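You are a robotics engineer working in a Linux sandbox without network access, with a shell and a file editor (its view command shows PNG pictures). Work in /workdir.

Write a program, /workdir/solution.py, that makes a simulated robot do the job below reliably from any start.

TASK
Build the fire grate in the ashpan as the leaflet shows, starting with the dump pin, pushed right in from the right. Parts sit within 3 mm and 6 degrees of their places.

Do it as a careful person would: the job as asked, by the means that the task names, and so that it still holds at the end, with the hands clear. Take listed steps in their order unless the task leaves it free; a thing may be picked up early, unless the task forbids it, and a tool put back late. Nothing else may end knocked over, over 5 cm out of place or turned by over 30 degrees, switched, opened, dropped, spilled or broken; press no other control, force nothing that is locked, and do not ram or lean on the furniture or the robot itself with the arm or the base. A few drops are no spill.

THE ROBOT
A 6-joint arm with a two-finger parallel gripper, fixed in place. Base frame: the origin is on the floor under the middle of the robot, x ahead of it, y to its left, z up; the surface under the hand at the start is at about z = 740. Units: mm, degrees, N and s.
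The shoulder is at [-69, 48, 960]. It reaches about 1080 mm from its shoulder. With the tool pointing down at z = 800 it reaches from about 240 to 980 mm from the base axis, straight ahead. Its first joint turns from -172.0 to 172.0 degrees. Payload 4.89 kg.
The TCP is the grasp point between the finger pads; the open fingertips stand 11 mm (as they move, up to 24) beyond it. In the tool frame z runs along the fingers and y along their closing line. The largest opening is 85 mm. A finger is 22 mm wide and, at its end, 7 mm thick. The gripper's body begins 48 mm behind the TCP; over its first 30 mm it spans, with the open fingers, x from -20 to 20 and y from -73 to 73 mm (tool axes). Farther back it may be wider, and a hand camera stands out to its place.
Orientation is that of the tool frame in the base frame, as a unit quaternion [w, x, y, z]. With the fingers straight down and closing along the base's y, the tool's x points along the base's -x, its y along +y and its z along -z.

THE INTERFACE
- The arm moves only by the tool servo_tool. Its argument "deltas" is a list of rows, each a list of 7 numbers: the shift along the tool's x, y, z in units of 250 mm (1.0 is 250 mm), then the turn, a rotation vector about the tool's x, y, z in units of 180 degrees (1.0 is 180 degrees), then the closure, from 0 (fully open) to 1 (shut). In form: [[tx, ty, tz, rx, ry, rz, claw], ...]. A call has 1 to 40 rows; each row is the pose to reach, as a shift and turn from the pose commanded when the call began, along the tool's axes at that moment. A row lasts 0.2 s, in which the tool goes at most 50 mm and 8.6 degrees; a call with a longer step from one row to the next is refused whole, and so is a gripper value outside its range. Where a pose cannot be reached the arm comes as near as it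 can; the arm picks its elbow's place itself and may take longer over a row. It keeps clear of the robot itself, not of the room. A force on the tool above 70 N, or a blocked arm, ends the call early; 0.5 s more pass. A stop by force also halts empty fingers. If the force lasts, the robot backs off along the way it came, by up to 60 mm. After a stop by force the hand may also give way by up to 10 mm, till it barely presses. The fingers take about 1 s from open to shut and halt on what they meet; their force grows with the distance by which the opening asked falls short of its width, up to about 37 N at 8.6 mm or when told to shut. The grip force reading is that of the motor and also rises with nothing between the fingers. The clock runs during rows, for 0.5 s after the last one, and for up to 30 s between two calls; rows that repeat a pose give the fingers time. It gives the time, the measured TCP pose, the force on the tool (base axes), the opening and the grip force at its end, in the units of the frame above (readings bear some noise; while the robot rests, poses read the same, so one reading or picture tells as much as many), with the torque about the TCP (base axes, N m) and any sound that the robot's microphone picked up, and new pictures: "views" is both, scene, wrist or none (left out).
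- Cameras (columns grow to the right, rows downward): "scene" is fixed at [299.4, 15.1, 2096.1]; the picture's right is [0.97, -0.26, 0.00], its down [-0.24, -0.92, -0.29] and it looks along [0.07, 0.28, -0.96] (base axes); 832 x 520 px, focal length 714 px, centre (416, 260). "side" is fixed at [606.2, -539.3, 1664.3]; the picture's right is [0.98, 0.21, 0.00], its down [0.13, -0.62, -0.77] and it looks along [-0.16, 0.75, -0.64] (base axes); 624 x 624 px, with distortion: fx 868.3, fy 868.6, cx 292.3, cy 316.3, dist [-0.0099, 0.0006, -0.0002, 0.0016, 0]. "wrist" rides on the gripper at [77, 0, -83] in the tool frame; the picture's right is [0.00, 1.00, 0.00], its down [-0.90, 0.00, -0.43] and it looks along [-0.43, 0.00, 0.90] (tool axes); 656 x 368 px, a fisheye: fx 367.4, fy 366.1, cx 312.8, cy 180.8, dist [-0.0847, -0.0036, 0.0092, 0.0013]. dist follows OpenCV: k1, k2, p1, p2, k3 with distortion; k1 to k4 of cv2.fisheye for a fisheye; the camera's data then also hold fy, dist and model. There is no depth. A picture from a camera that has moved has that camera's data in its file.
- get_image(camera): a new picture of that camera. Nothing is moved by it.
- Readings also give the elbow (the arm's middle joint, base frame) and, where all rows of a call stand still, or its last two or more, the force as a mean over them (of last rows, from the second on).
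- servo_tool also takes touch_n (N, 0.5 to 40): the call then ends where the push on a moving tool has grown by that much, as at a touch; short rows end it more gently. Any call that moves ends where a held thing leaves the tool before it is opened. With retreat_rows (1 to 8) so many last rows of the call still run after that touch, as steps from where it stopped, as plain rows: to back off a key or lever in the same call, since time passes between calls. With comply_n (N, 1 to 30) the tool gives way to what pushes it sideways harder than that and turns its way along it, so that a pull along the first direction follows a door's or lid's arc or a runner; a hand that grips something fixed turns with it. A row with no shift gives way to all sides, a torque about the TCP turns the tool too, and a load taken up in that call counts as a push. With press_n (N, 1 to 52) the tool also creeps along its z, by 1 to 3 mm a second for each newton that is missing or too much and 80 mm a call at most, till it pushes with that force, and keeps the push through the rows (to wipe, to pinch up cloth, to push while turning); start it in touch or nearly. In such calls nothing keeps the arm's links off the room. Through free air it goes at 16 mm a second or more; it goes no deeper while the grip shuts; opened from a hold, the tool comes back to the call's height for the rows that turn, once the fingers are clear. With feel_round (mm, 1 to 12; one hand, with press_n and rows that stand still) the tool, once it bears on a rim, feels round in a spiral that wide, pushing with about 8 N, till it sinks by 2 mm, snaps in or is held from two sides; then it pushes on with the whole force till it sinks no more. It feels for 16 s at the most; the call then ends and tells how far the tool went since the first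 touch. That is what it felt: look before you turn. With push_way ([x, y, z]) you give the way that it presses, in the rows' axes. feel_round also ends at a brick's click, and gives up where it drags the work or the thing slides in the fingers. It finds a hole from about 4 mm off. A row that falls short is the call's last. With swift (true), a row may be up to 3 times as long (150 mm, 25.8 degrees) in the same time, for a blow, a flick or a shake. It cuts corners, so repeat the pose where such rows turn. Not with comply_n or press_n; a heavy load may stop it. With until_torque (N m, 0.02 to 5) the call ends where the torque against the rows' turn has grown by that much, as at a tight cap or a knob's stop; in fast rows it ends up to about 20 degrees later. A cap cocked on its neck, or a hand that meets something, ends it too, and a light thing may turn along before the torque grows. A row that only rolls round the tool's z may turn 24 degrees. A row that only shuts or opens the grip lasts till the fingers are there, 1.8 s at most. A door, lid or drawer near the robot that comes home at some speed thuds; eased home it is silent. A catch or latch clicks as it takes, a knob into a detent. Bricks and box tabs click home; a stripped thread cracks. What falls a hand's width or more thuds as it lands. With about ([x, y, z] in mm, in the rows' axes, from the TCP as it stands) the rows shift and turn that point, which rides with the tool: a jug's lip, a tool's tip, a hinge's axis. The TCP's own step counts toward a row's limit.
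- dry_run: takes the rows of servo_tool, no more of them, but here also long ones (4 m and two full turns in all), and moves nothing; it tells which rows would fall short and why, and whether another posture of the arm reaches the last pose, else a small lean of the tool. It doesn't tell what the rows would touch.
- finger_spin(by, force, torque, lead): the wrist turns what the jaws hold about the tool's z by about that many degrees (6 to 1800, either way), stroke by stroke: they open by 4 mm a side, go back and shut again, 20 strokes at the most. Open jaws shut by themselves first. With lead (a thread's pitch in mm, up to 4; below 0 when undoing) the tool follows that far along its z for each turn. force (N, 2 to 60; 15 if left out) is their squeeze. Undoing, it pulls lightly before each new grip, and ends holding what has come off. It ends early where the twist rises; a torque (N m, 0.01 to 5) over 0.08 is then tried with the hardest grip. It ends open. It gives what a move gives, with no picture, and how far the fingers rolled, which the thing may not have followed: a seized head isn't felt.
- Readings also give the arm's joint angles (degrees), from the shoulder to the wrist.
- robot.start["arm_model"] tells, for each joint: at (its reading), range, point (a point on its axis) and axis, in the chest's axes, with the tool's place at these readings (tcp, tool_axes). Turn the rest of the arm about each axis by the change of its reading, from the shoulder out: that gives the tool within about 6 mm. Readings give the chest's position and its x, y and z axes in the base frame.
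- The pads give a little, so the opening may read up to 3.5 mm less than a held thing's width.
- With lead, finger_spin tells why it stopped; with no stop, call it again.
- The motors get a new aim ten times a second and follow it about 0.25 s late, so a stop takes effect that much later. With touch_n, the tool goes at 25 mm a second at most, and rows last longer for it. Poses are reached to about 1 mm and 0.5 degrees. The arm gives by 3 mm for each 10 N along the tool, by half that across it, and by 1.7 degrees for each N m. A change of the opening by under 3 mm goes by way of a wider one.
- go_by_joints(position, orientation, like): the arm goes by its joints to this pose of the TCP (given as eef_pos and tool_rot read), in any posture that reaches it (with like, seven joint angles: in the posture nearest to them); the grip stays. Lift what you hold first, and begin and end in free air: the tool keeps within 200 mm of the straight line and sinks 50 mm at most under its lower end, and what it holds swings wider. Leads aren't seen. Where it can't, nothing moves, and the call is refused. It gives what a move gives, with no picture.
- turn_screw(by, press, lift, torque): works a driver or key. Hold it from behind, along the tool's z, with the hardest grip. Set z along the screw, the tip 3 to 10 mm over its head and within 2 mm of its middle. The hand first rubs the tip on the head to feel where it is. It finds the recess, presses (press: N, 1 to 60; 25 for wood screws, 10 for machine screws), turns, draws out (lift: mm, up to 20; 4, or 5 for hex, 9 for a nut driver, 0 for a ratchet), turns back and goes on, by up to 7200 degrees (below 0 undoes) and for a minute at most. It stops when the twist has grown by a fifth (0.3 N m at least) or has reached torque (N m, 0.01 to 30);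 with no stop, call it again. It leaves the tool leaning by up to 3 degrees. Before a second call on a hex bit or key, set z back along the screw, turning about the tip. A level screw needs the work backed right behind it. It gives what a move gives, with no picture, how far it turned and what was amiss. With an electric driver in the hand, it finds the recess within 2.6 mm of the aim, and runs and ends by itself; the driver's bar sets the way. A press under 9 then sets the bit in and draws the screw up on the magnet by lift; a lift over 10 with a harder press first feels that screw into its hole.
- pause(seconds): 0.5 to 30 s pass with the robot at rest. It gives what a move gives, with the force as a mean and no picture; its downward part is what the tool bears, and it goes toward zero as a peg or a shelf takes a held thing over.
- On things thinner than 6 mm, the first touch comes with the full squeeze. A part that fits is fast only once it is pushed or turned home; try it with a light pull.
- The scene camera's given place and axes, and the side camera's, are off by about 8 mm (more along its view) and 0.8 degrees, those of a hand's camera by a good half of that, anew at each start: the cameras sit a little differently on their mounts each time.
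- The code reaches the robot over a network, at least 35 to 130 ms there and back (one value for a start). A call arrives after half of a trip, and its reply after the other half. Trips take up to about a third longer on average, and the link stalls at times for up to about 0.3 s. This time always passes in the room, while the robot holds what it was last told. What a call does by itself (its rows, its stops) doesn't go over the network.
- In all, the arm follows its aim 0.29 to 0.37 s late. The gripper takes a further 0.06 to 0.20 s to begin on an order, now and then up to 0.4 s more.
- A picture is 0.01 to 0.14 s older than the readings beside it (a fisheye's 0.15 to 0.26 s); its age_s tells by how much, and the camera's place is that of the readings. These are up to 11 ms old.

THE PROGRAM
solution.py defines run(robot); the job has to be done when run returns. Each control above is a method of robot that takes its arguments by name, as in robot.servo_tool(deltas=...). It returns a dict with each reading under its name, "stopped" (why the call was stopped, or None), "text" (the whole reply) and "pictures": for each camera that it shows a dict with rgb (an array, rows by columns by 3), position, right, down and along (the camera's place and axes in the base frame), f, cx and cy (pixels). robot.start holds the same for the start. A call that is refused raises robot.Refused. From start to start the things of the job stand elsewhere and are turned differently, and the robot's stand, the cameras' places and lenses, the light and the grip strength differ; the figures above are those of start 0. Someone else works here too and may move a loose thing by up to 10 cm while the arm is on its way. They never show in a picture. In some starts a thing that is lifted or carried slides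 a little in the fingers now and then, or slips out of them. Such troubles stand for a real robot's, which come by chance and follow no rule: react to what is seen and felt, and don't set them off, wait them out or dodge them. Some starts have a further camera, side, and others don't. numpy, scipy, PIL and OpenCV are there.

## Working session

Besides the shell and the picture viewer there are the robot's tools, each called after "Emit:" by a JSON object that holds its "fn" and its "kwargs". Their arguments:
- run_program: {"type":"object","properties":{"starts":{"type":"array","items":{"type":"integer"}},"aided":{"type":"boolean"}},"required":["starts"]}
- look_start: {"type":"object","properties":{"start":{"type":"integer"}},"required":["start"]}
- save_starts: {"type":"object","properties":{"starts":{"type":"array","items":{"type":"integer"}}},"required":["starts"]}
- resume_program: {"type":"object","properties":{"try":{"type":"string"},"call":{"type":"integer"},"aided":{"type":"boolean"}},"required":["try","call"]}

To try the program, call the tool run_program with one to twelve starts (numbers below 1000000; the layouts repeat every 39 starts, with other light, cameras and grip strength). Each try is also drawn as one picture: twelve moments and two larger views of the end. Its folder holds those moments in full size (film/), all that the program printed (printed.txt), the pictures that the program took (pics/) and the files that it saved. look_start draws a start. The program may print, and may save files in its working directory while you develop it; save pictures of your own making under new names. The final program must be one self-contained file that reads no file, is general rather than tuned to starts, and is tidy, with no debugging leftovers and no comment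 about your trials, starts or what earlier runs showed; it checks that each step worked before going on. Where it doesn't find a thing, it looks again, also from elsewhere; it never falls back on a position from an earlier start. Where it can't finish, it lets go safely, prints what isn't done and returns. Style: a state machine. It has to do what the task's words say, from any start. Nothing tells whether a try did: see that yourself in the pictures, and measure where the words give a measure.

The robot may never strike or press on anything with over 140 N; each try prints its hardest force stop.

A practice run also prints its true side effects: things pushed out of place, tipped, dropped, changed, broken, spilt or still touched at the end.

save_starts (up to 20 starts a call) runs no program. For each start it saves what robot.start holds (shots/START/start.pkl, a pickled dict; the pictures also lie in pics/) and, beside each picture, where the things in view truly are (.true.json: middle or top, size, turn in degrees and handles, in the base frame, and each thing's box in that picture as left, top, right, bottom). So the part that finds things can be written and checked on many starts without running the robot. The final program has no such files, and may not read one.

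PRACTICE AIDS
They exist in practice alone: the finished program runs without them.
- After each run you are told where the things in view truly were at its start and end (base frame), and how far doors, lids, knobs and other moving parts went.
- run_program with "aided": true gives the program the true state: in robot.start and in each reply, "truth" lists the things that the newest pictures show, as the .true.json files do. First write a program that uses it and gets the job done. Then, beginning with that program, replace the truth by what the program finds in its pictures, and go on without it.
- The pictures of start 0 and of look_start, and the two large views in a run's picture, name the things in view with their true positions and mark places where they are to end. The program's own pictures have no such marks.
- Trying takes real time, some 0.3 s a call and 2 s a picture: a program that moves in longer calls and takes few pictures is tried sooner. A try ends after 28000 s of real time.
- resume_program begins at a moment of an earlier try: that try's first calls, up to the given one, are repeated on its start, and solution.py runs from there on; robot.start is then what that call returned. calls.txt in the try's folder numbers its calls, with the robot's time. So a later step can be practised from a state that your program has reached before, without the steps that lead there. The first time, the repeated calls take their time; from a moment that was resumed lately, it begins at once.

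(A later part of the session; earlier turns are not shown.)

```bash
cd /workdir; ls; cat src/a_geom.py
```

```text
ba.py
common.py
explib.py
fitgeo.py
geoP.pkl
load.py
meas.py
pics
runs
shots
solution.py
src
start0
v
Source is in src/*.py (concatenated into solution.py by build.sh). meas.py: view(name), plane() rectified pictures in kit frame (start 0). Kit origin = damper centre + Rz(yaw)@(-185.5,-114.5), z=0 at table (740).
Tool pose: mean of eef readings and wrist-camera pose is least noisy.
"""Builds the fire grate in its ashpan, in the order of the leaflet.

The work is planned in the kit's frame: the origin lies on the table under the middle of the
ashpan, x points to its right, y to its back and z up. Units are mm, degrees and N.
"""
import itertools
from dataclasses import dataclass, field
from functools import cached_property, lru_cache

import cv2
import numpy as np
from scipy.spatial.transform import Rotation

# ---------------------------------------------------------------------------------- geometry

X, Y, Z = np.eye(3)


def turn(axis, degrees):
    return Rotation.from_rotvec(np.asarray(axis, float) * degrees, degrees=True).as_matrix()


def pose(position=(0, 0, 0), rotation=np.eye(3)):
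    matrix = np.eye(4)
    matrix[:3, :3], matrix[:3, 3] = rotation, position
    return matrix


def inverse(matrix):
    return pose(-matrix[:3, :3].T @ matrix[:3, 3], matrix[:3, :3].T)


def apply(matrix, points):
    return np.asarray(points, float) @ matrix[:3, :3].T + matrix[:3, 3]


def shifted(matrix, shift):
    return pose(shift) @ matrix


def twisted(matrix, twist):
    """The pose after a shift and a rotation vector, both along its own axes."""
    return matrix @ pose(twist[:3], Rotation.from_rotvec(twist[3:], degrees=True).as_matrix())


def twist_between(first, second):
    step = inverse(first) @ second
    return np.r_[step[:3, 3], Rotation.from_matrix(step[:3, :3]).as_rotvec(degrees=True)]


def length(vectors):
    return np.linalg.norm(vectors, axis=-1)


def unit(vectors):
    return vectors / np.maximum(length(vectors), 1e-9)[..., None]


def dot(first, second):
    return np.sum(first * second, axis=-1)


def heading(vector):
    return np.degrees(np.arctan2(vector[1], vector[0]))


def wrapped(degrees):
    return (degrees + 180.0) % 360.0 - 180.0


class Prism:
    """A polygon drawn out along one axis; its corners are given in the other two axes."""

    def __init__(self, corners, axis, low, high):
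        corners = np.array(corners, float)
        following = np.roll(corners, -1, 0)
        if np.sum(corners[:, 0] * following[:, 1] - corners[:, 1] * following[:, 0]) < 0:
            corners = corners[::-1]
        self.corners, self.sides = corners, np.roll(corners, -1, 0) - corners
        self.axis, self.plane = axis, [k for k in range(3) if k != axis]
        self.low = self.lift(corners.min(0), min(low, high))
        self.high = self.lift(corners.max(0), max(low, high))
        self.is_box = len(corners) == 4 and not self.sides.prod(1).any()

    def lift(self, flat, height):
        points = np.empty(np.shape(flat)[:-1] + (3,))
        points[..., self.plane], points[..., self.axis] = flat, height
        return points

    def encloses(self, flat):
        offset = flat[:, None] - self.corners
        spans = (offset[..., 1] < 0) != (offset[..., 1] < self.sides[:, 1])
        side = offset[..., 0] * self.sides[:, 1] - offset[..., 1] * self.sides[:, 0]
        return (spans & (side * self.sides[:, 1] < 0)).sum(1) % 2 == 1

    def distance(self, points):
        """Signed distance of points; beyond 15 mm it is that of the bounding box."""
        beyond = np.maximum(self.low - points, points - self.high)
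        result = length(np.maximum(beyond, 0)) + np.minimum(beyond.max(1), 0)
        near = result < 15
        if not self.is_box and near.any():
            flat = points[near][:, self.plane]
            offset = flat[:, None] - self.corners
            share = np.clip(dot(offset, self.sides) / dot(self.sides, self.sides), 0, 1)
            across = length(offset - share[..., None] * self.sides).min(1)
            both = np.c_[np.where(self.encloses(flat), -across, across), beyond[near, self.axis]]
            result[near] = length(np.maximum(both, 0)) + np.minimum(both.max(1), 0)
        return result

    def entry(self, origin, rays):
        """The multiple of each ray at which it enters the prism, or infinity."""
        first, second = (self.low - origin) / rays, (self.high - origin) / rays
        start = np.maximum(np.minimum(first, second).max(1), 0)
        end = np.maximum(first, second).min(1)
        result = np.where(start < end, start, np.inf)
        hit = start < end
        if not self.is_box and hit.any():
            start, end, flat = start[hit], end[hit], rays[hit][:, self.plane]
            offset = self.corners - origin[self.plane]
            cross = flat[:, :1] * self.sides[:, 1] - flat[:, 1:] * self.sides[:, 0] + 1e-12
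            at = (offset[:, 0] * self.sides[:, 1] - offset[:, 1] * self.sides[:, 0]) / cross
            share = (offset[:, 0] * flat[:, 1:] - offset[:, 1] * flat[:, :1]) / cross
            valid = (share >= 0) & (share <= 1) & (at >= start[:, None]) & (at <= end[:, None])
            inside = self.encloses(origin[self.plane] + flat * (start[:, None] + 1e-6))
            result[hit] = np.where(inside, start, np.where(valid, at, np.inf).min(1))
        return result

    def edges(self, step):
        """Rows of point, tangent and the normals of the two faces that meet there."""
        along = np.eye(3)[self.axis]
        low, high = self.low[self.axis], self.high[self.axis]
        tangents = self.lift(unit(self.sides), 0)
        normals = self.lift(unit(self.sides)[:, ::-1] * (1, -1), 0)
        rows = []
        for k, corner in enumerate(self.corners):
            for share in spread(length(self.sides[k]), step):
                flat = corner + share * self.sides[k]
                rows.append((self.lift(flat, low), tangents[k], normals[k], -along))
                rows.append((self.lift(flat, high), tangents[k], normals[k], along))
            for share in spread(high - low, step):
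                point = self.lift(corner, low + share * (high - low))
                rows.append((point, along, normals[k - 1], normals[k]))
        return np.array(rows)

    def skin(self, step):
        """Points on the surface, no farther apart than about the step."""
        low, high = self.low[self.axis], self.high[self.axis]
        rim = np.array([corner + share * side for corner, side in zip(self.corners, self.sides)
                        for share in np.arange(0, 1, step / max(length(side), step))])
        grid = lattice(self.low[self.plane], self.high[self.plane], step)
        caps = grid[self.encloses(grid)]
        heights = np.linspace(low, high, int(np.ceil((high - low) / step)) + 1)
        return np.vstack([self.lift(rim, height) for height in heights]
                         + [self.lift(caps, low), self.lift(caps, high)])


def spread(span, step):
    """Evenly spaced shares of a span, none if it is too short to be seen."""
    count = max(round(span / step), 1) if span > 2 else 0
    return (np.arange(count) + 0.5) / max(count, 1)


def lattice(low, high, step):
    axes = [a + (b - a) * spread(max(b - a, 3), step) for a, b in zip(low, high)]
    return np.stack(np.meshgrid(*axes), -1).reshape(-1, len(axes))


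def box(xs, ys, zs):
    return Prism([(xs[0], ys[0]), (xs[1], ys[0]), (xs[1], ys[1]), (xs[0], ys[1])], 2, *zs)


def circle(centre, radius, count=16):
    angles = 2 * np.pi * np.arange(count) / count
    return np.c_[np.cos(angles), np.sin(angles)] * radius + centre


def mirrored(half):
    return list(half) + [(-u, v) for u, v in reversed(half) if u]


class Shape:
    """A union of prisms, with the rims of its holes and its rods as further edges."""

    def __init__(self, prisms, tint=None, holes=(), rods=(), step=4.0):
        self.prisms, self.tint, self.holes, self.rods, self.step = prisms, tint, holes, rods, step
        self.low = np.min([prism.low for prism in prisms], 0)
        self.high = np.max([prism.high for prism in prisms], 0)
        self.bounds = box(*zip(self.low, self.high))

    def distance(self, points):
        result = self.bounds.distance(points)
        near = result < 15
        if near.any():
            result[near] = np.min([prism.distance(points[near]) for prism in self.prisms], 0)
        return result

    def entry(self, origin, rays):
        rays = rays + 1e-9
        result = self.bounds.entry(origin, rays)
        hit = np.isfinite(result)
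        if hit.any():
            result[hit] = np.min([prism.entry(origin, rays[hit]) for prism in self.prisms], 0)
        return result

    @cached_property
    def skin(self):
        return np.vstack([prism.skin(self.step) for prism in self.prisms])

    @cached_property
    def edges(self):
        """Rows of point, tangent and two face normals, without the seams between prisms."""
        rows = []
        for prism in self.prisms:
            edges = prism.edges(self.step)
            point, _, first, second = edges.transpose(1, 0, 2)
            a, b, c = (np.zeros(len(edges), bool) for _ in range(3))
            for other in self.prisms:
                if other is not prism:
                    a |= other.distance(point + 0.2 * (first - second)) < 0
                    b |= other.distance(point + 0.2 * (second - first)) < 0
                    c |= other.distance(point + 0.2 * (first + second)) < 0
            edges[a & c, 2] *= -1
            edges[b & c, 3] *= -1
            rows.append(edges[~(a | b | c) | (c & (a != b))])
        for centre, normal, radius in self.holes:
            for u, v in circle((0, 0), 1, 12):
                outward = u * np.roll(normal, 1) + v * np.roll(normal, 2)
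                rows.append([(centre + radius * outward, np.cross(normal, outward), normal, -outward)])
        return np.vstack(rows)


@dataclass(eq=False)
class Body:
    """A shape at a pose."""
    shape: Shape
    pose: np.ndarray = field(default_factory=pose)

    def distance(self, points):
        return self.shape.distance(apply(inverse(self.pose), points))

    def entry(self, origin, rays):
        return self.shape.entry(apply(inverse(self.pose), origin), rays @ self.pose[:3, :3])

    @property
    def skin(self):
        return apply(self.pose, self.shape.skin)
```

```bash
cd /workdir; cat src/b_kit.py; cat src/c_vision.py
```

```text
# ----------------------------------------------------------------------------------- the kit

# Tints are log(red / green) and log(blue / green), less those of the table.
WOOD, IRON, STEEL, GREY = (0.42, -0.16), (0.12, 0.27), (0.19, 0.16), (0.18, 0.19)
BROWN, RED, BRASS = (0.62, -0.08), (1.35, 0.1), (0.4, -0.5)

RIM = 58.0
SLOT_Y = 45.0
HOLE = np.array([62.0, -SLOT_Y, 27.0])
NOTCH_X = np.arange(-42.0, 43.0, 12.0)
RACK_X, RACK_Y, RAIL_TOP = np.arange(-340.0, -129.0, 30.0), -35.0, 23.0


def notches(places, width, mouth, floor, top):
    """The corners of a top edge with chamfered notches, from right to left."""
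    half = [(mouth / 2, top), (width / 2, top - 3), (width / 2, floor)]
    return [(place + u, v) for place in sorted(places, reverse=True) for u, v in mirrored(half)]


def ashpan_shape():
    side = ([(-77.5, 8), (77.5, 8), (77.5, RIM)] + notches([SLOT_Y], 6.7, 11, 30, RIM)
            + notches([-SLOT_Y], 6.7, 11, 18, RIM) + [(-77.5, RIM)])
    prisms = [box((-52, 52), (-71.5, 71.5), (8, 11)), box((-52, 52), (71.5, 77.5), (8, RIM)),
              box((-52, 52), (-77.5, -71.5), (8, 17)), box((-52, 52), (-77.5, -71.5), (41.5, RIM))]
    for k in (-1, 1):
        prisms += [Prism(side, 0, k * 52, k * 58),
                   box((k * 27.2, k * 52), (-77.5, -71.5), (17, 41.5)),
                   box((k * 58, k * 62), (-57, -33), (10.4, 56)),
                   box((k * 58, k * 71), (38.2, 62), (11, 57.6)),
                   Prism(circle((k * 64, 50), 2.9, 12), 2, 57.6, 70),
                   box((k * 29, k * 42), (-84.6, -81.4), (8, 49.3)),
                   box((k * 35.6, k * 42), (-81.4, -77.5), (8, 49.3))]
    return Shape(prisms, IRON)


def wooden_shapes():
    rail = ([(-355, 6), (-115, 6), (-115, RAIL_TOP)] + notches(RACK_X, 8.4, 11, 16, RAIL_TOP)
            + [(-355, RAIL_TOP)])
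    post = [(-117, 5), (-93, 5), (-93, 22)] + notches([-105], 8, 13, 15, 22) + [(-117, 22)]
    return [Shape([box((-76, 76), (-94, 81), (0, 7.8))], WOOD),
            Shape([box((-357, -113), (-95, 25), (0, 5.8)), Prism(rail, 1, -83, -77),
                   Prism(rail, 1, 7, 13)], WOOD),
            Shape([box((135, 235), (13, 137), (0, 5.8))], WOOD),
            Shape([box((112, 228), (-119, -91), (0, 4.8)), Prism(post, 0, 119, 125),
                   Prism(post, 0, 215, 221)], WOOD)]


ASHPAN = Body(ashpan_shape())
BOARDS = [Body(shape) for shape in wooden_shapes()]
LEAFLET = Body(Shape([Prism([(168, 0), (480, 0), (365, 280)], 0, -215, 215)]))
TABLE = Body(Shape([box((-2000, 2000), (-2000, 2000), (-50, 0))]))
FIXTURES = [ASHPAN, *BOARDS, LEAFLET]

# Every part has its length along x and its thickness along y, and stands on z = 0.
BELLY = [(30, 0), (40, 6), (64.5, 6), (70, 11.5)]
FIRE_BAR = Shape([Prism(mirrored(BELLY + [(70, 28)]), 1, -3.5, 3.5)], GREY, step=3)
SIDE_BAR = Shape([Prism(mirrored(BELLY + [(70, 28), (61.5, 37)]), 1, -3.5, 3.5)], BROWN, step=3)
BEARER = Shape([Prism([(-57.4, 2), (-55.4, 0), (55.4, 0), (57.4, 2), (57.4, 26)]
                      + notches(NOTCH_X, 8.4, 11, 16, 26) + [(-57.4, 26)], 1, -3, 3)], STEEL, step=3)
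DAMPER = Shape([Prism(mirrored([(32.5, 0), (34.8, 2.5), (34.8, 47), (12, 47), (12, 66)]), 1, -1.5, 1.5),
                Prism(circle((0, 55), 7), 1, -12.5, -6.5), Prism(circle((0, 55), 3), 1, -6.5, -1.5)],
               RED, step=3)
ARCH = Shape([Prism(mirrored([(0, 39.2), (15, 38.3), (30, 35.3), (44, 30), (48.5, 26.6), (51.6, 22),
                              (51.6, 1.6), (71, 1.6), (71, 0), (50, 0), (50, 21.5), (47.3, 25.5),
                              (43.2, 28.6), (29.6, 33.8), (14.8, 36.7), (0, 37.6)]), 1, -17, 17)],
             STEEL, holes=[((x, 0, 1.6), Z, 3.4) for x in (-64, 64)], step=3)
# The pin's origin is on its axis, where the shaft meets the head; its tip lies at x = -133.
PIN = Shape([Prism(circle((0, 0), 3, 12), 0, -133, 0), Prism(circle((0, 0), 8), 0, 0, 18)], STEEL,
            rods=[(-125, -2, 3, STEEL), (2, 16, 8, BRASS)], step=3)


def fingertip(opening):
    """How far the fingertips stand beyond the TCP."""
    return float(np.interp(opening, (0, 17, 34, 50, 68, 85), (24, 24.1, 23.1, 20.8, 16.8, 11)))


@lru_cache(maxsize=None)
def hand_shape(opening, margin=0.0):
    """The gripper and its camera in the tool's frame; the first two prisms are the pads."""
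    half, tip = opening / 2, fingertip(opening)
    pieces = [(11, half, half + 7.5, tip - 38, tip), (8, half + 7, half + 13, tip - 38, tip - 12),
              (20, half, half + 15, tip - 62, tip - 37), (15, half, half + 33, tip - 65, tip - 44),
              (20, 0, max(half + 33, 63), -105, tip - 62), (38, 0, 38, -150, -72), (50, 0, 50, -300, -150)]
    prisms = [box((-x - margin, x + margin), (k * (inner - margin), k * (outer + margin)), (back, front + margin))
              for x, inner, outer, back, front in pieces for k in (-1, 1)]
    if not margin:
        prisms += [box((55, 102), (-22, 22), (-122, -68)), box((-68, -35), (-35, 35), (-160, -90))]
    return Shape(prisms, step=5)


# ------------------------------------------------------------------------------------ vision

class View:
    """A picture, with the pose of the camera that took it."""

    def __init__(self, picture, tool=None, opening=0.0):
        self.focal = np.array([picture["f"], picture.get("fy", picture["f"])])
        self.centre = np.array([picture["cx"], picture["cy"]])
        self.model, self.distortion = picture.get("model"), np.array(picture.get("dist", np.zeros(5)))
        self.pose = pose(picture["position"], np.c_[picture["right"], picture["down"], picture["along"]])
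        self.tool, self.hand = tool, []
        self.opening = opening
        rgb = np.asarray(picture["rgb"], np.float32)
        self.image = cv2.GaussianBlur(rgb, (0, 0), 0.6)
        smooth = cv2.GaussianBlur(rgb, (0, 0), 0.8) + 6
        self.chroma = np.log(smooth[..., [0, 2]] / smooth[..., [1]])
        self.table_tint = np.zeros(2, np.float32)

    def place(self, tool, mount):
        """Sets a wrist view's pose from that of the tool in the frame of the work."""
        self.pose = tool @ mount
        self.hand = [Body(hand_shape(round(self.opening), 1.0), tool)]

    def find_table_tint(self):
        chroma = self.chroma[::2, ::2].reshape(-1, 2)
        green = chroma[(chroma[:, 0] < -0.04) & (chroma[:, 1] < 0) & (chroma.sum(1) < -0.17)]
        return np.median(green, 0) if len(green) else np.float32((-0.16, -0.2))

    def likeness(self, tint, chroma=None):
        """For each pixel, how much it looks like the tint, from 0 to 1."""
        chroma = (self.chroma if chroma is None else chroma) - self.table_tint
        gap = length(chroma - np.float32(tint)) / np.float32(0.5 * np.hypot(*tint))
        return 1 / (1 + gap ** 6)

    def project(self, points):
        x, y, z = np.moveaxis(apply(inverse(self.pose), points), -1, 0)
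        if self.model == "fisheye":
            radius = np.maximum(np.hypot(x, y), 1e-9)
            angle = np.minimum(np.arctan2(radius, z), 1.4)
            scale = angle * np.polyval([*self.distortion[::-1], 1], angle ** 2) / radius
        else:
            z = np.maximum(z, 1.0)
            scale = (1 + self.distortion[0] * np.minimum((x * x + y * y) / z ** 2, 1)) / z
        return (np.stack([x * scale, y * scale], -1) * self.focal + self.centre).astype(np.float32)

    def shows(self, points, blockers=(), border=4):
        """Which of the points lie in the picture with nothing in front of them."""
        pixels, size = self.project(points), np.array(self.image.shape[1::-1])
        seen = ((pixels > border) & (pixels < size - border)).all(1)
        rays = points - self.pose[:3, 3]
        seen &= unit(rays) @ self.pose[:3, 2] > 0.5
        for blocker in [*self.hand, *blockers]:
            seen[seen] = (blocker.entry(self.pose[:3, 3], rays[seen]) - 1) * length(rays[seen]) > -1.0
        return seen


def sample(image, pixels):
    """The image at a grid of pixels, zero outside."""
    pixels = np.asarray(pixels, np.float32)
    return cv2.remap(image, pixels[..., 0], pixels[..., 1], cv2.INTER_LINEAR)


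def outline(body, eye):
    """The body's edges as seen from a place: points, tangents, outward normals, tints.

    The tint is that inside a silhouette edge, and zero at an edge between two visible faces.
    """
    shape, eye = body.shape, apply(inverse(body.pose), eye)
    point, tangent, first, second = shape.edges.transpose(1, 0, 2)
    ray = unit(eye - point)
    a, b = dot(first, ray), dot(second, ray)
    silhouette = a * b < 0
    keep = silhouette | ((np.minimum(a, b) > 0.15) & (dot(first, second) < 0.7))
    outward, tint = first + second, silhouette[:, None] * np.array(shape.tint)
    if shape.rods:
        keep &= silhouette & (abs(tangent[:, 0]) < 0.5) & (point[:, 0] > 1)
        tint[:] = shape.rods[-1][3]
    rows = [np.hstack([point, tangent, outward, tint])[keep]]
    for start, end, radius, rod_tint in shape.rods:
        side = unit(np.cross(X, eye))
        rows += [[np.r_[X * x + k * radius * side, X, k * side, rod_tint]
                  for x in np.arange(start, end, shape.step)] for k in (-1, 1)]
    rows = np.vstack(rows)
    rows = rows[length(np.cross(unit(eye - rows[:, :3]), rows[:, 3:6])) > 0.3]
    rotation = body.pose[:3, :3].T
    return apply(body.pose, rows[:, :3]), rows[:, 3:6] @ rotation, rows[:, 6:9] @ rotation, rows[:, 9:]


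@dataclass
class Matches:
    """Edge points, with the way across each edge in pixels per mm and the picture's edge along it."""
    points: np.ndarray
    across: np.ndarray
    offset: np.ndarray
    weight: np.ndarray
    silhouette: np.ndarray

    def slopes(self, frame):
        """How the offsets change with a twist along the axes of a frame."""
        rotation = frame[:3, :3]
        lever = np.cross(self.points - frame[:3, 3], self.across)
        return np.hstack([self.across @ rotation, np.radians(lever @ rotation)])


def match_edges(view, body, blockers, reach):
    """Looks for each visible edge of the body within so many pixels of where it should be."""
    eye = view.pose[:3, 3]
    points, tangents, outward, tints = outline(body, eye)
    seen = view.shows(points, [body, *blockers], 4 + reach)
    if reach > 4:
        seen &= tints.any(1)
    points, tangents, outward, tints = points[seen], tangents[seen], outward[seen], tints[seen]
    if not len(points):
        return Matches(points, points, np.zeros(0), np.zeros(0), np.zeros(0, bool))
    across = unit(np.cross(points - eye, tangents))
    across *= np.where(dot(across, outward) < 0, -1, 1)[:, None]
    pixel_size = length(points - eye)[:, None] / view.focal[0]
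    pixels = view.project(points)
    out = view.project(points + across * pixel_size) - pixels
    along = unit(view.project(points + tangents) - pixels)
    steps = np.arange(-np.ceil(reach) - 2.5, np.ceil(reach) + 2.6, 0.5)
    grid = pixels[:, None] + out[:, None] * steps[:, None]
    profile = np.mean([sample(view.image, grid + k * along[:, None]) for k in (-2, -1, 0, 1, 2)], 0)
    slope = length(profile[:, 2:] - profile[:, :-2]) / np.sqrt(profile[:, 1:-1].mean(2) + 20)
    before, peak, after = slope[:, 3:-5], slope[:, 4:-4], slope[:, 5:-3]
    steps = steps[5:-5]
    score = ((peak > before) & (peak >= after) & (peak > 0.35)) * np.minimum(peak, 2.5) ** 0.5
    score = score * np.exp(-(steps / reach) ** 2)
    silhouette = tints.any(1)
    chroma = np.mean([sample(view.chroma, grid + k * along[:, None]) for k in (-2, 0, 2)], 0)
    for tint in np.unique(tints[silhouette], axis=0):
        rows = (tints == tint).all(1)
        like = view.likeness(tint, chroma[rows])
        score[rows] *= (0.02 + like[:, 1:-9]) * (1.15 - like[:, 10:])
    best = np.arange(len(points)), score.argmax(1)
    refined = 0.25 * (before[best] - after[best]) / (before[best] - 2 * peak[best] + after[best] - 1e-9)
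    weight = np.minimum(score[best] * np.exp((steps[best[1]] / reach) ** 2), 1)
    return Matches(points, across / pixel_size, steps[best[1]] + np.clip(refined, -0.5, 0.5), weight, silhouette)


def robust_step(slopes, offset, weight, reach, gap, slack):
    """The step that best explains the offsets, given that the prior guess lies at the gap."""
    step, noise = np.zeros(slopes.shape[1]), 1.0 + 0.3 * reach
    for width in reach * np.array([1.5, 1, 0.7, 0.5, 0.5, 0.5]):
        trust = weight / (1 + ((offset - slopes @ step) / width) ** 2) ** 2 / noise ** 2
        weighted = slopes.T * trust
        step = np.linalg.solve(weighted @ slopes + np.diag(slack ** -2.0), weighted @ offset + gap / slack ** 2)
    return step


def joined(matches):
    return Matches(*(np.concatenate(column) for column in zip(*(vars(m).values() for m in matches))))


def fit(body, views, blockers, slack, reaches=(7, 5, 3, 2, 1.5)):
    """Moves the body onto its edges in the views; gives the share of its outline that fits.

    The slack tells how far off the body may be along and about its own axes.
    """
    guess, slack = body.pose, np.array(slack, float)
    for reach in reaches:
        found = joined([match_edges(view, body, blockers, reach) for view in views])
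        slopes = found.slopes(body.pose)
        step = robust_step(slopes, found.offset, found.weight, reach, twist_between(body.pose, guess), slack)
        body.pose = twisted(body.pose, step)
    close = (abs(found.offset - slopes @ step) < 1.0) * np.minimum(found.weight / 0.12, 1)
    return close[found.silhouette].sum() / max(found.silhouette.sum(), 25)


def calibrate(views, kit, mount, reaches):
    """Fits the kit's pose and the wrist camera's mount to the fixtures in the views."""
    slack = np.array([30, 30, 30, 0.01, 0.01, 5, 8, 8, 16, 1, 1, 1])
    for reach in reaches:
        slopes, matches = [], []
        for view in views:
            view.place(inverse(kit) @ view.tool, mount)
            for body in BOARDS + [ASHPAN] * (reach < 8):
                matches.append(match_edges(view, body, [ASHPAN] * (body is not ASHPAN), reach))
                slopes.append(np.hstack([matches[-1].slopes(pose()), -matches[-1].slopes(view.pose)]))
        found, slopes = joined(matches), np.vstack(slopes)
        step = robust_step(slopes, found.offset, found.weight, reach, np.zeros(12), slack)
        kit, mount = twisted(kit, step[:6]), twisted(mount, step[6:])
    for view in views:
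        view.place(inverse(kit) @ view.tool, mount)
    return kit, mount, np.average(abs(found.offset - slopes @ step) < 0.7, weights=found.weight + 1e-9)


def plan_grid(low, high, step, height):
    xs, ys = np.meshgrid(np.arange(low[0], high[0], step), np.arange(low[1], high[1], step))
    return np.stack([xs, ys, np.full(xs.shape, float(height))], -1)


def turned_templates(template, reach, step, yaws):
    """The template, a function of points, on a square grid for each of the yaws."""
    cells = round(reach / step)
    grid = plan_grid((-cells * step,) * 2, ((cells + 0.5) * step,) * 2, step, 0)
    for yaw in yaws:
        yield template(grid.reshape(-1, 3) @ turn(Z, yaw)).reshape(grid.shape[:2]).astype(np.float32)


def find_kit(view, around, span, step, yaws):
    """Finds the pattern of the wooden boards on the table; gives the kit's pose and a score."""
    def boards(points):
        gap = np.min([board.distance(points + 3 * Z) for board in BOARDS], 0)
        wooden = (gap < 0) & (ASHPAN.distance(points + 10 * Z) > 0)
        return (wooden - 0.5 * (~wooden & (gap < 14))) / wooden.sum()

    grid = plan_grid(around[:2] - span, around[:2] + span, step, around[2] + 8)
    wood = sample(cv2.GaussianBlur(view.likeness(WOOD), (0, 0), 1), view.project(grid))
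    best = 0.0, pose()
    for yaw, template in zip(yaws, turned_templates(boards, 385, step, yaws)):
        _, score, _, (column, row) = cv2.minMaxLoc(cv2.filter2D(wood, -1, template, borderType=cv2.BORDER_CONSTANT))
        if score > best[0]:
            best = score, pose(grid[row, column] - 8 * Z, turn(Z, yaw))
    return best[1], best[0]
```

```bash
cd /workdir; cat common.py load.py meas.py explib.py solution.py; ls runs/005_start0 shots/0 shots/0/pics
```

```text
import json,glob,pickle,numpy as np,cv2
def truth(s):
    seen={}
    for f in glob.glob(f'/workdir/shots/{s}/pics/*.true.json'):
        for t in json.load(open(f))['things']:
            seen[(t['name'],tuple(t['centre']))]=t
    return list(seen.values())
def start(s): return pickle.load(open(f'/workdir/shots/{s}/start.pkl','rb'))
def project(c,P):
    P=np.asarray(P,float)-c['position']
    x=P@np.asarray(c['right']);y=P@np.asarray(c['down']);z=P@np.asarray(c['along'])
    fy=c.get('fy',c['f'])
    if c.get('model')=='fisheye':
        r=np.hypot(x,y);th=np.arctan2(r,z);k=c['dist'];t2=th*th
        td=th*(1+t2*(k[0]+t2*(k[1]+t2*(k[2]+t2*k[3]))));s=td/np.maximum(r,1e-9)
        return np.stack([c['f']*x*s+c['cx'],fy*y*s+c['cy']],-1)
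    x=x/z;y=y/z
    if 'dist' in c:
        k1,k2,p1,p2,k3=c['dist'];r2=x*x+y*y;g=1+r2*(k1+r2*(k2+r2*k3))
        x,y=x*g+2*p1*x*y+p2*(r2+2*x*x),y*g+p1*(r2+2*y*y)+2*p2*x*y
    return np.stack([c['f']*x+c['cx'],fy*y+c['cy']],-1)
def ortho(c,o,yaw,xr,yr,z,res=1.0):
    a=np.radians(yaw);ex=np.array([np.cos(a),np.sin(a),0]);ey=np.array([-np.sin(a),np.cos(a),0])
    X,Y=np.meshgrid(np.arange(xr[0],xr[1],res),np.arange(yr[1],yr[0],-res))
    P=np.array([o[0],o[1],z])+X[...,None]*ex+Y[...,None]*ey
    uv=project(c,P).astype(np.float32)
    return cv2.remap(c['rgb'],uv[...,0],uv[...,1],cv2.INTER_CUBIC)
def montage(ims,cols,name,scale=1):
    ims=[cv2.resize(i,None,fx=scale,fy=scale,interpolation=cv2.INTER_CUBIC) for i in ims]
    h=max(i.shape[0] for i in ims);w=max(i.shape[1] for i in ims)
    ims=[np.pad(i,((0,h-i.shape[0]),(0,w-i.shape[1]),(0,0))) for i in ims]
    while len(ims)%cols: ims.append(ims[0]*0)
    cv2.imwrite(name,np.vstack([np.hstack(ims[k:k+cols]) for k in range(0,len(ims),cols)])[...,::-1])
def ld(f): return pickle.load(open(f,'rb'))
import glob,pickle,time,os,sys
for _f in sorted(glob.glob('/workdir/src/[a-y]_*.py')): exec(compile(open(_f).read(),_f,'exec'))
from common import truth,start,montage,ld
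np.set_printoptions(precision=2,suppress=True,linewidth=170)
def true_kit(s):
    d=[t for t in truth(s%39) if t['name']=='red damper'][0];K=turn(Z,d['yaw'])
    return pose(np.r_[d['centre'][:2],740]+K@[-185.4,-114.5,0],K)
from common import *
from scipy.spatial.transform import Rotation as Rot
np.set_printoptions(precision=2,suppress=True,linewidth=170)
a=np.arctan2(0.4308,0.9025)
M0=np.array([[0,1,0],[-np.cos(a),0,-np.sin(a)],[-np.sin(a),0,np.cos(a)]]).T
X=np.array([0.06,1.94,13.1,-0.27,0.12,0.03])
K=Rot.from_euler('z',-45,degrees=True).as_matrix();O=np.array([707,374,740.])+K@[-185.5,-114.5,0]
def view(n,d='runs/005_start0/'):
    v=ld(d+n+'.pkl');Rc=(np.stack([v['right'],v['down'],v['along']],1)+v['R']@M0)/2
    C=(v['position']-[-.3,.65,.8]+v['p']+v['R']@[77,0,-83.])/2
    C=C+Rc@X[:3];Rc=Rc@Rot.from_rotvec(X[3:]/100).as_matrix()
    C=K.T@(C-O);Rc=K.T@Rc
    return dict(v,position=C,right=Rc[:,0],down=Rc[:,1],along=Rc[:,2])
def plane(v,axis,val,ur,vr,s=6,gamma=.7,origin=(0,0,0),yaw=0):
    U,V=np.meshgrid(np.arange(ur[0],ur[1],1/s),np.arange(vr[1],vr[0],-1/s));Z=U*0+val
    P=np.stack({'z':(U,V,Z),'y':(U,Z,V),'x':(Z,U,V)}[axis],-1)@Rot.from_euler('z',yaw,degrees=True).as_matrix().T+origin
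    uv=project(v,P).astype(np.float32);im=cv2.remap(v['rgb'],uv[...,0],uv[...,1],cv2.INTER_CUBIC)
    im=(255*(im/255.)**gamma).astype(np.uint8)
    for u in range(int(np.ceil(ur[0]/10))*10,ur[1],10):
        cv2.putText(im,str(u),(int((u-ur[0])*s)-8,12),0,.4,(0,0,255),1)
        for w in range(int(np.ceil(vr[0]/10))*10,vr[1],10):
            cv2.drawMarker(im,(int(round((u-ur[0])*s)),int(round((vr[1]-w)*s))),(255,255,0),0,5)
            cv2.putText(im,str(w),(0,int((vr[1]-w)*s)+4),0,.4,(0,0,255),1)
    return im
import numpy as np, cv2, pickle
from scipy.spatial.transform import Rotation as Rot
np.set_printoptions(precision=2,suppress=True,linewidth=170)
def q2R(q): return Rot.from_quat([q[1],q[2],q[3],q[0]]).as_matrix()
def Rz(d): return Rot.from_euler('z',d,degrees=True).as_matrix()
def Rx(d): return Rot.from_euler('x',d,degrees=True).as_matrix()
def Ry(d): return Rot.from_euler('y',d,degrees=True).as_matrix()
DOWN=np.diag([-1.,1,-1])
CAMP=np.array([77.,0,-83]); CAMA=np.array([-0.4308,0,0.9025])
class Arm:
    def __init__(s,robot):
        s.r=robot; s.upd(robot.start); s.claw=0.; s.cp=s.p.copy(); s.cR=s.R.copy()
    def upd(s,o):
        s.o=o; s.p=np.array(o['eef_pos'],float); s.R=q2R(o['tool_rot'])
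    def move(s,p=None,R=None,claw=None,step=40,astep=7,hold=1,**kw):
        if R is None:R=s.cR
        if p is None:p=s.cp
        if claw is not None:s.claw=claw
        d=s.cR.T@(np.array(p,float)-s.cp); rv=Rot.from_matrix(s.cR.T@R).as_rotvec(degrees=True)
        n=int(max(1,np.ceil(np.linalg.norm(d)/step),np.ceil(np.linalg.norm(rv)/astep)))
        rows=[[*(d*min(k,n)/n/250),*(rv*min(k,n)/n/180),s.claw] for k in range(1,n+1+hold)]
        kw.setdefault('views','none')
        o=s.r.servo_tool(deltas=[[float(x) for x in r] for r in rows[:40]],**kw); s.upd(o)
        s.cp=np.array(p,float); s.cR=R
        if o['stopped']: print('STOP',o['stopped']); s.cp=s.p.copy(); s.cR=s.R.copy()
        return o
    def err(s): return s.p-s.cp, Rot.from_matrix(s.R@s.cR.T).as_rotvec(degrees=True)
    def pic(s,name,cam='wrist'):
        o=s.r.get_image(camera=cam); c=o['pictures'][cam]
        if 'eef_pos' in o: s.upd(o)
        pickle.dump(dict(c,p=s.p,R=s.R,opening=s.o['opening']),open(name+'.pkl','wb'))
        return o
def campose(target,dist,R):
    return np.array(target,float)-R@CAMA*dist-R@CAMP
import numpy as np, cv2, pickle
from scipy.spatial.transform import Rotation as Rot
np.set_printoptions(precision=2,suppress=True,linewidth=170)
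def q2R(q): return Rot.from_quat([q[1],q[2],q[3],q[0]]).as_matrix()
def Rz(d): return Rot.from_euler('z',d,degrees=True).as_matrix()
def Rx(d): return Rot.from_euler('x',d,degrees=True).as_matrix()
def Ry(d): return Rot.from_euler('y',d,degrees=True).as_matrix()
DOWN=np.diag([-1.,1,-1])
CAMP=np.array([77.,0,-83]); CAMA=np.array([-0.4308,0,0.9025])
class Arm:
    def __init__(s,robot):
        s.r=robot; s.upd(robot.start); s.claw=0.; s.cp=s.p.copy(); s.cR=s.R.copy()
    def upd(s,o):
        s.o=o; s.p=np.array(o['eef_pos'],float); s.R=q2R(o['tool_rot'])
    def move(s,p=None,R=None,claw=None,step=40,astep=7,hold=1,**kw):
        if R is None:R=s.cR
        if p is None:p=s.cp
        if claw is not None:s.claw=claw
        d=s.cR.T@(np.array(p,float)-s.cp); rv=Rot.from_matrix(s.cR.T@R).as_rotvec(degrees=True)
        n=int(max(1,np.ceil(np.linalg.norm(d)/step),np.ceil(np.linalg.norm(rv)/astep)))
        rows=[[*(d*min(k,n)/n/250),*(rv*min(k,n)/n/180),s.claw] for k in range(1,n+1+hold)]
        kw.setdefault('views','none')
        o=s.r.servo_tool(deltas=[[float(x) for x in r] for r in rows[:40]],**kw); s.upd(o)
        s.cp=np.array(p,float); s.cR=R
        if o['stopped']: print('STOP',o['stopped']); s.cp=s.p.copy(); s.cR=s.R.copy()
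        return o
    def err(s): return s.p-s.cp, Rot.from_matrix(s.R@s.cR.T).as_rotvec(degrees=True)
    def pic(s,name,cam='wrist'):
        o=s.r.get_image(camera=cam); c=o['pictures'][cam]
        if 'eef_pos' in o: s.upd(o)
        pickle.dump(dict(c,p=s.p,R=s.R,opening=s.o['opening']),open(name+'.pkl','wb'))
        return o
def campose(target,dist,R):
    return np.array(target,float)-R@CAMA*dist-R@CAMP
def run(robot):
    a=Arm(robot)
    K=Rz(-45); O=np.array([707,374,0.])+K@np.array([-190,-110,0])
    W=lambda x,y,z:O+K@np.array([x,y,z],float)
    def look(name,t,dist,yaw,tilt):
        R=K@Rz(90+yaw)@Ry(25.5-tilt)@DOWN
        p=campose(W(*t),dist,R)
        a.move([*a.cp[:2],max(a.cp[2],p[2],900)],hold=0)
        a.move([*p[:2],max(a.cp[2],p[2])],R,hold=0)
        o=a.move(p,R,hold=1)
        e0=a.err(); a.upd(robot.pause(seconds=0.5)); e1=a.err()
        o=a.pic(name)
        print(name,p,*e0,*e1,*a.err())
        return o
    o=look('p00',(0,0,790),200,0,0); print(o['text'],list(o))
    look('p01',(0,-75,775),150,0,60)
    look('p02',(0,-75,785),160,0,10)
    look('p03',(-30,-70,780),160,-45,45)
    look('p04',(-55,-45,780),150,-90,55)
    look('p05',(-55,45,785),160,-90,55)
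    look('p06',(-20,0,790),180,-90,15)
    look('r0',(-150,-40,760),170,-90,10)
    look('r1',(-160,-90,760),150,0,55)
    look('r2',(-300,-90,760),150,0,55)
    look('r3',(-300,-40,760),170,0,5)
    look('r4',(-180,-40,770),170,70,50)
    look('a0',(-412,-170,760),170,41,0)
    look('a1',(-412,-170,760),170,-49,55)
    look('a2',(-412,-170,760),170,41,55)
    look('a3',(-412,-170,760),170,-49,0)
    look('b0',(-60,-116,745),170,10,0)
    look('b1',(32,-195,755),160,113,55)
    look('p07',(30,-70,780),160,45,45)
    look('p08',(55,-45,780),150,90,55)
    look('p09',(55,45,785),160,90,50)
    look('p10',(20,0,790),180,90,15)
    look('p11',(0,30,790),190,135,30)
    look('p12',(0,-40,790),190,140,15)
    look('c0',(190,25,760),150,0,60)
    look('c1',(190,70,765),165,0,25)
    look('c2',(190,110,785),150,0,55)
    look('c3',(190,90,785),170,90,45)
    look('c4',(190,70,765),190,90,0)
    look('d0',(190,-110,750),150,0,55)
    look('d1',(190,-110,750),150,90,45)
    look('d2',(190,-65,750),170,35,0)
    # gripper
    R=K@Rz(90)@DOWN
    a.move(W(-100,-250,900),R)
    for c in (0,.3,.5,.7,.85,1):
        o=a.move(claw=c,hold=6); a.pic(f'g{int(c*100)}'); print(c,o['opening'],o['finger_force'])
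    for c in (1,.8,.6,0.):
        a.move(W(-100,-250,785),R,claw=c,hold=5)
        o=a.move(W(-100,-250,740),R,step=2,touch_n=2,hold=0); print(c,o['text'])
        a.upd(robot.pause(seconds=1)); print(a.o['text'])
        o=a.move(a.cp+[0,0,20],hold=4); print(*a.err())
    a.move(W(-100,-250,900),R,claw=0.8)
    for k,y in enumerate((0,45,90,135)):
        a.move(W(-100,-100,900),K@Rz(90+y)@DOWN,hold=3); a.pic(f'side{k}','side')
runs/005_start0:
a0.pkl
a1.pkl
a2.pkl
a3.pkl
b0.pkl
b1.pkl
c0.pkl
c1.pkl
c2.pkl
c3.pkl
c4.pkl
calls.txt
d0.pkl
d1.pkl
d2.pkl
film.png
g0.pkl
g100.pkl
g30.pkl
g50.pkl
g70.pkl
g85.pkl
p00.pkl
p01.pkl
p02.pkl
p03.pkl
p04.pkl
p05.pkl
p06.pkl
p07.pkl
p08.pkl
p09.pkl
p10.pkl
p11.pkl
p12.pkl
printed.txt
r0.pkl
r1.pkl
r2.pkl
r3.pkl
r4.pkl
side0.pkl
side1.pkl
side2.pkl
side3.pkl
solution.py

shots/0:
pics
start.pkl

shots/0/pics:
000_scene.json
000_scene.png
000_scene.true.json
000_side.json
000_side.png
000_side.true.json
000_wrist.json
000_wrist.png
000_wrist.true.json
```

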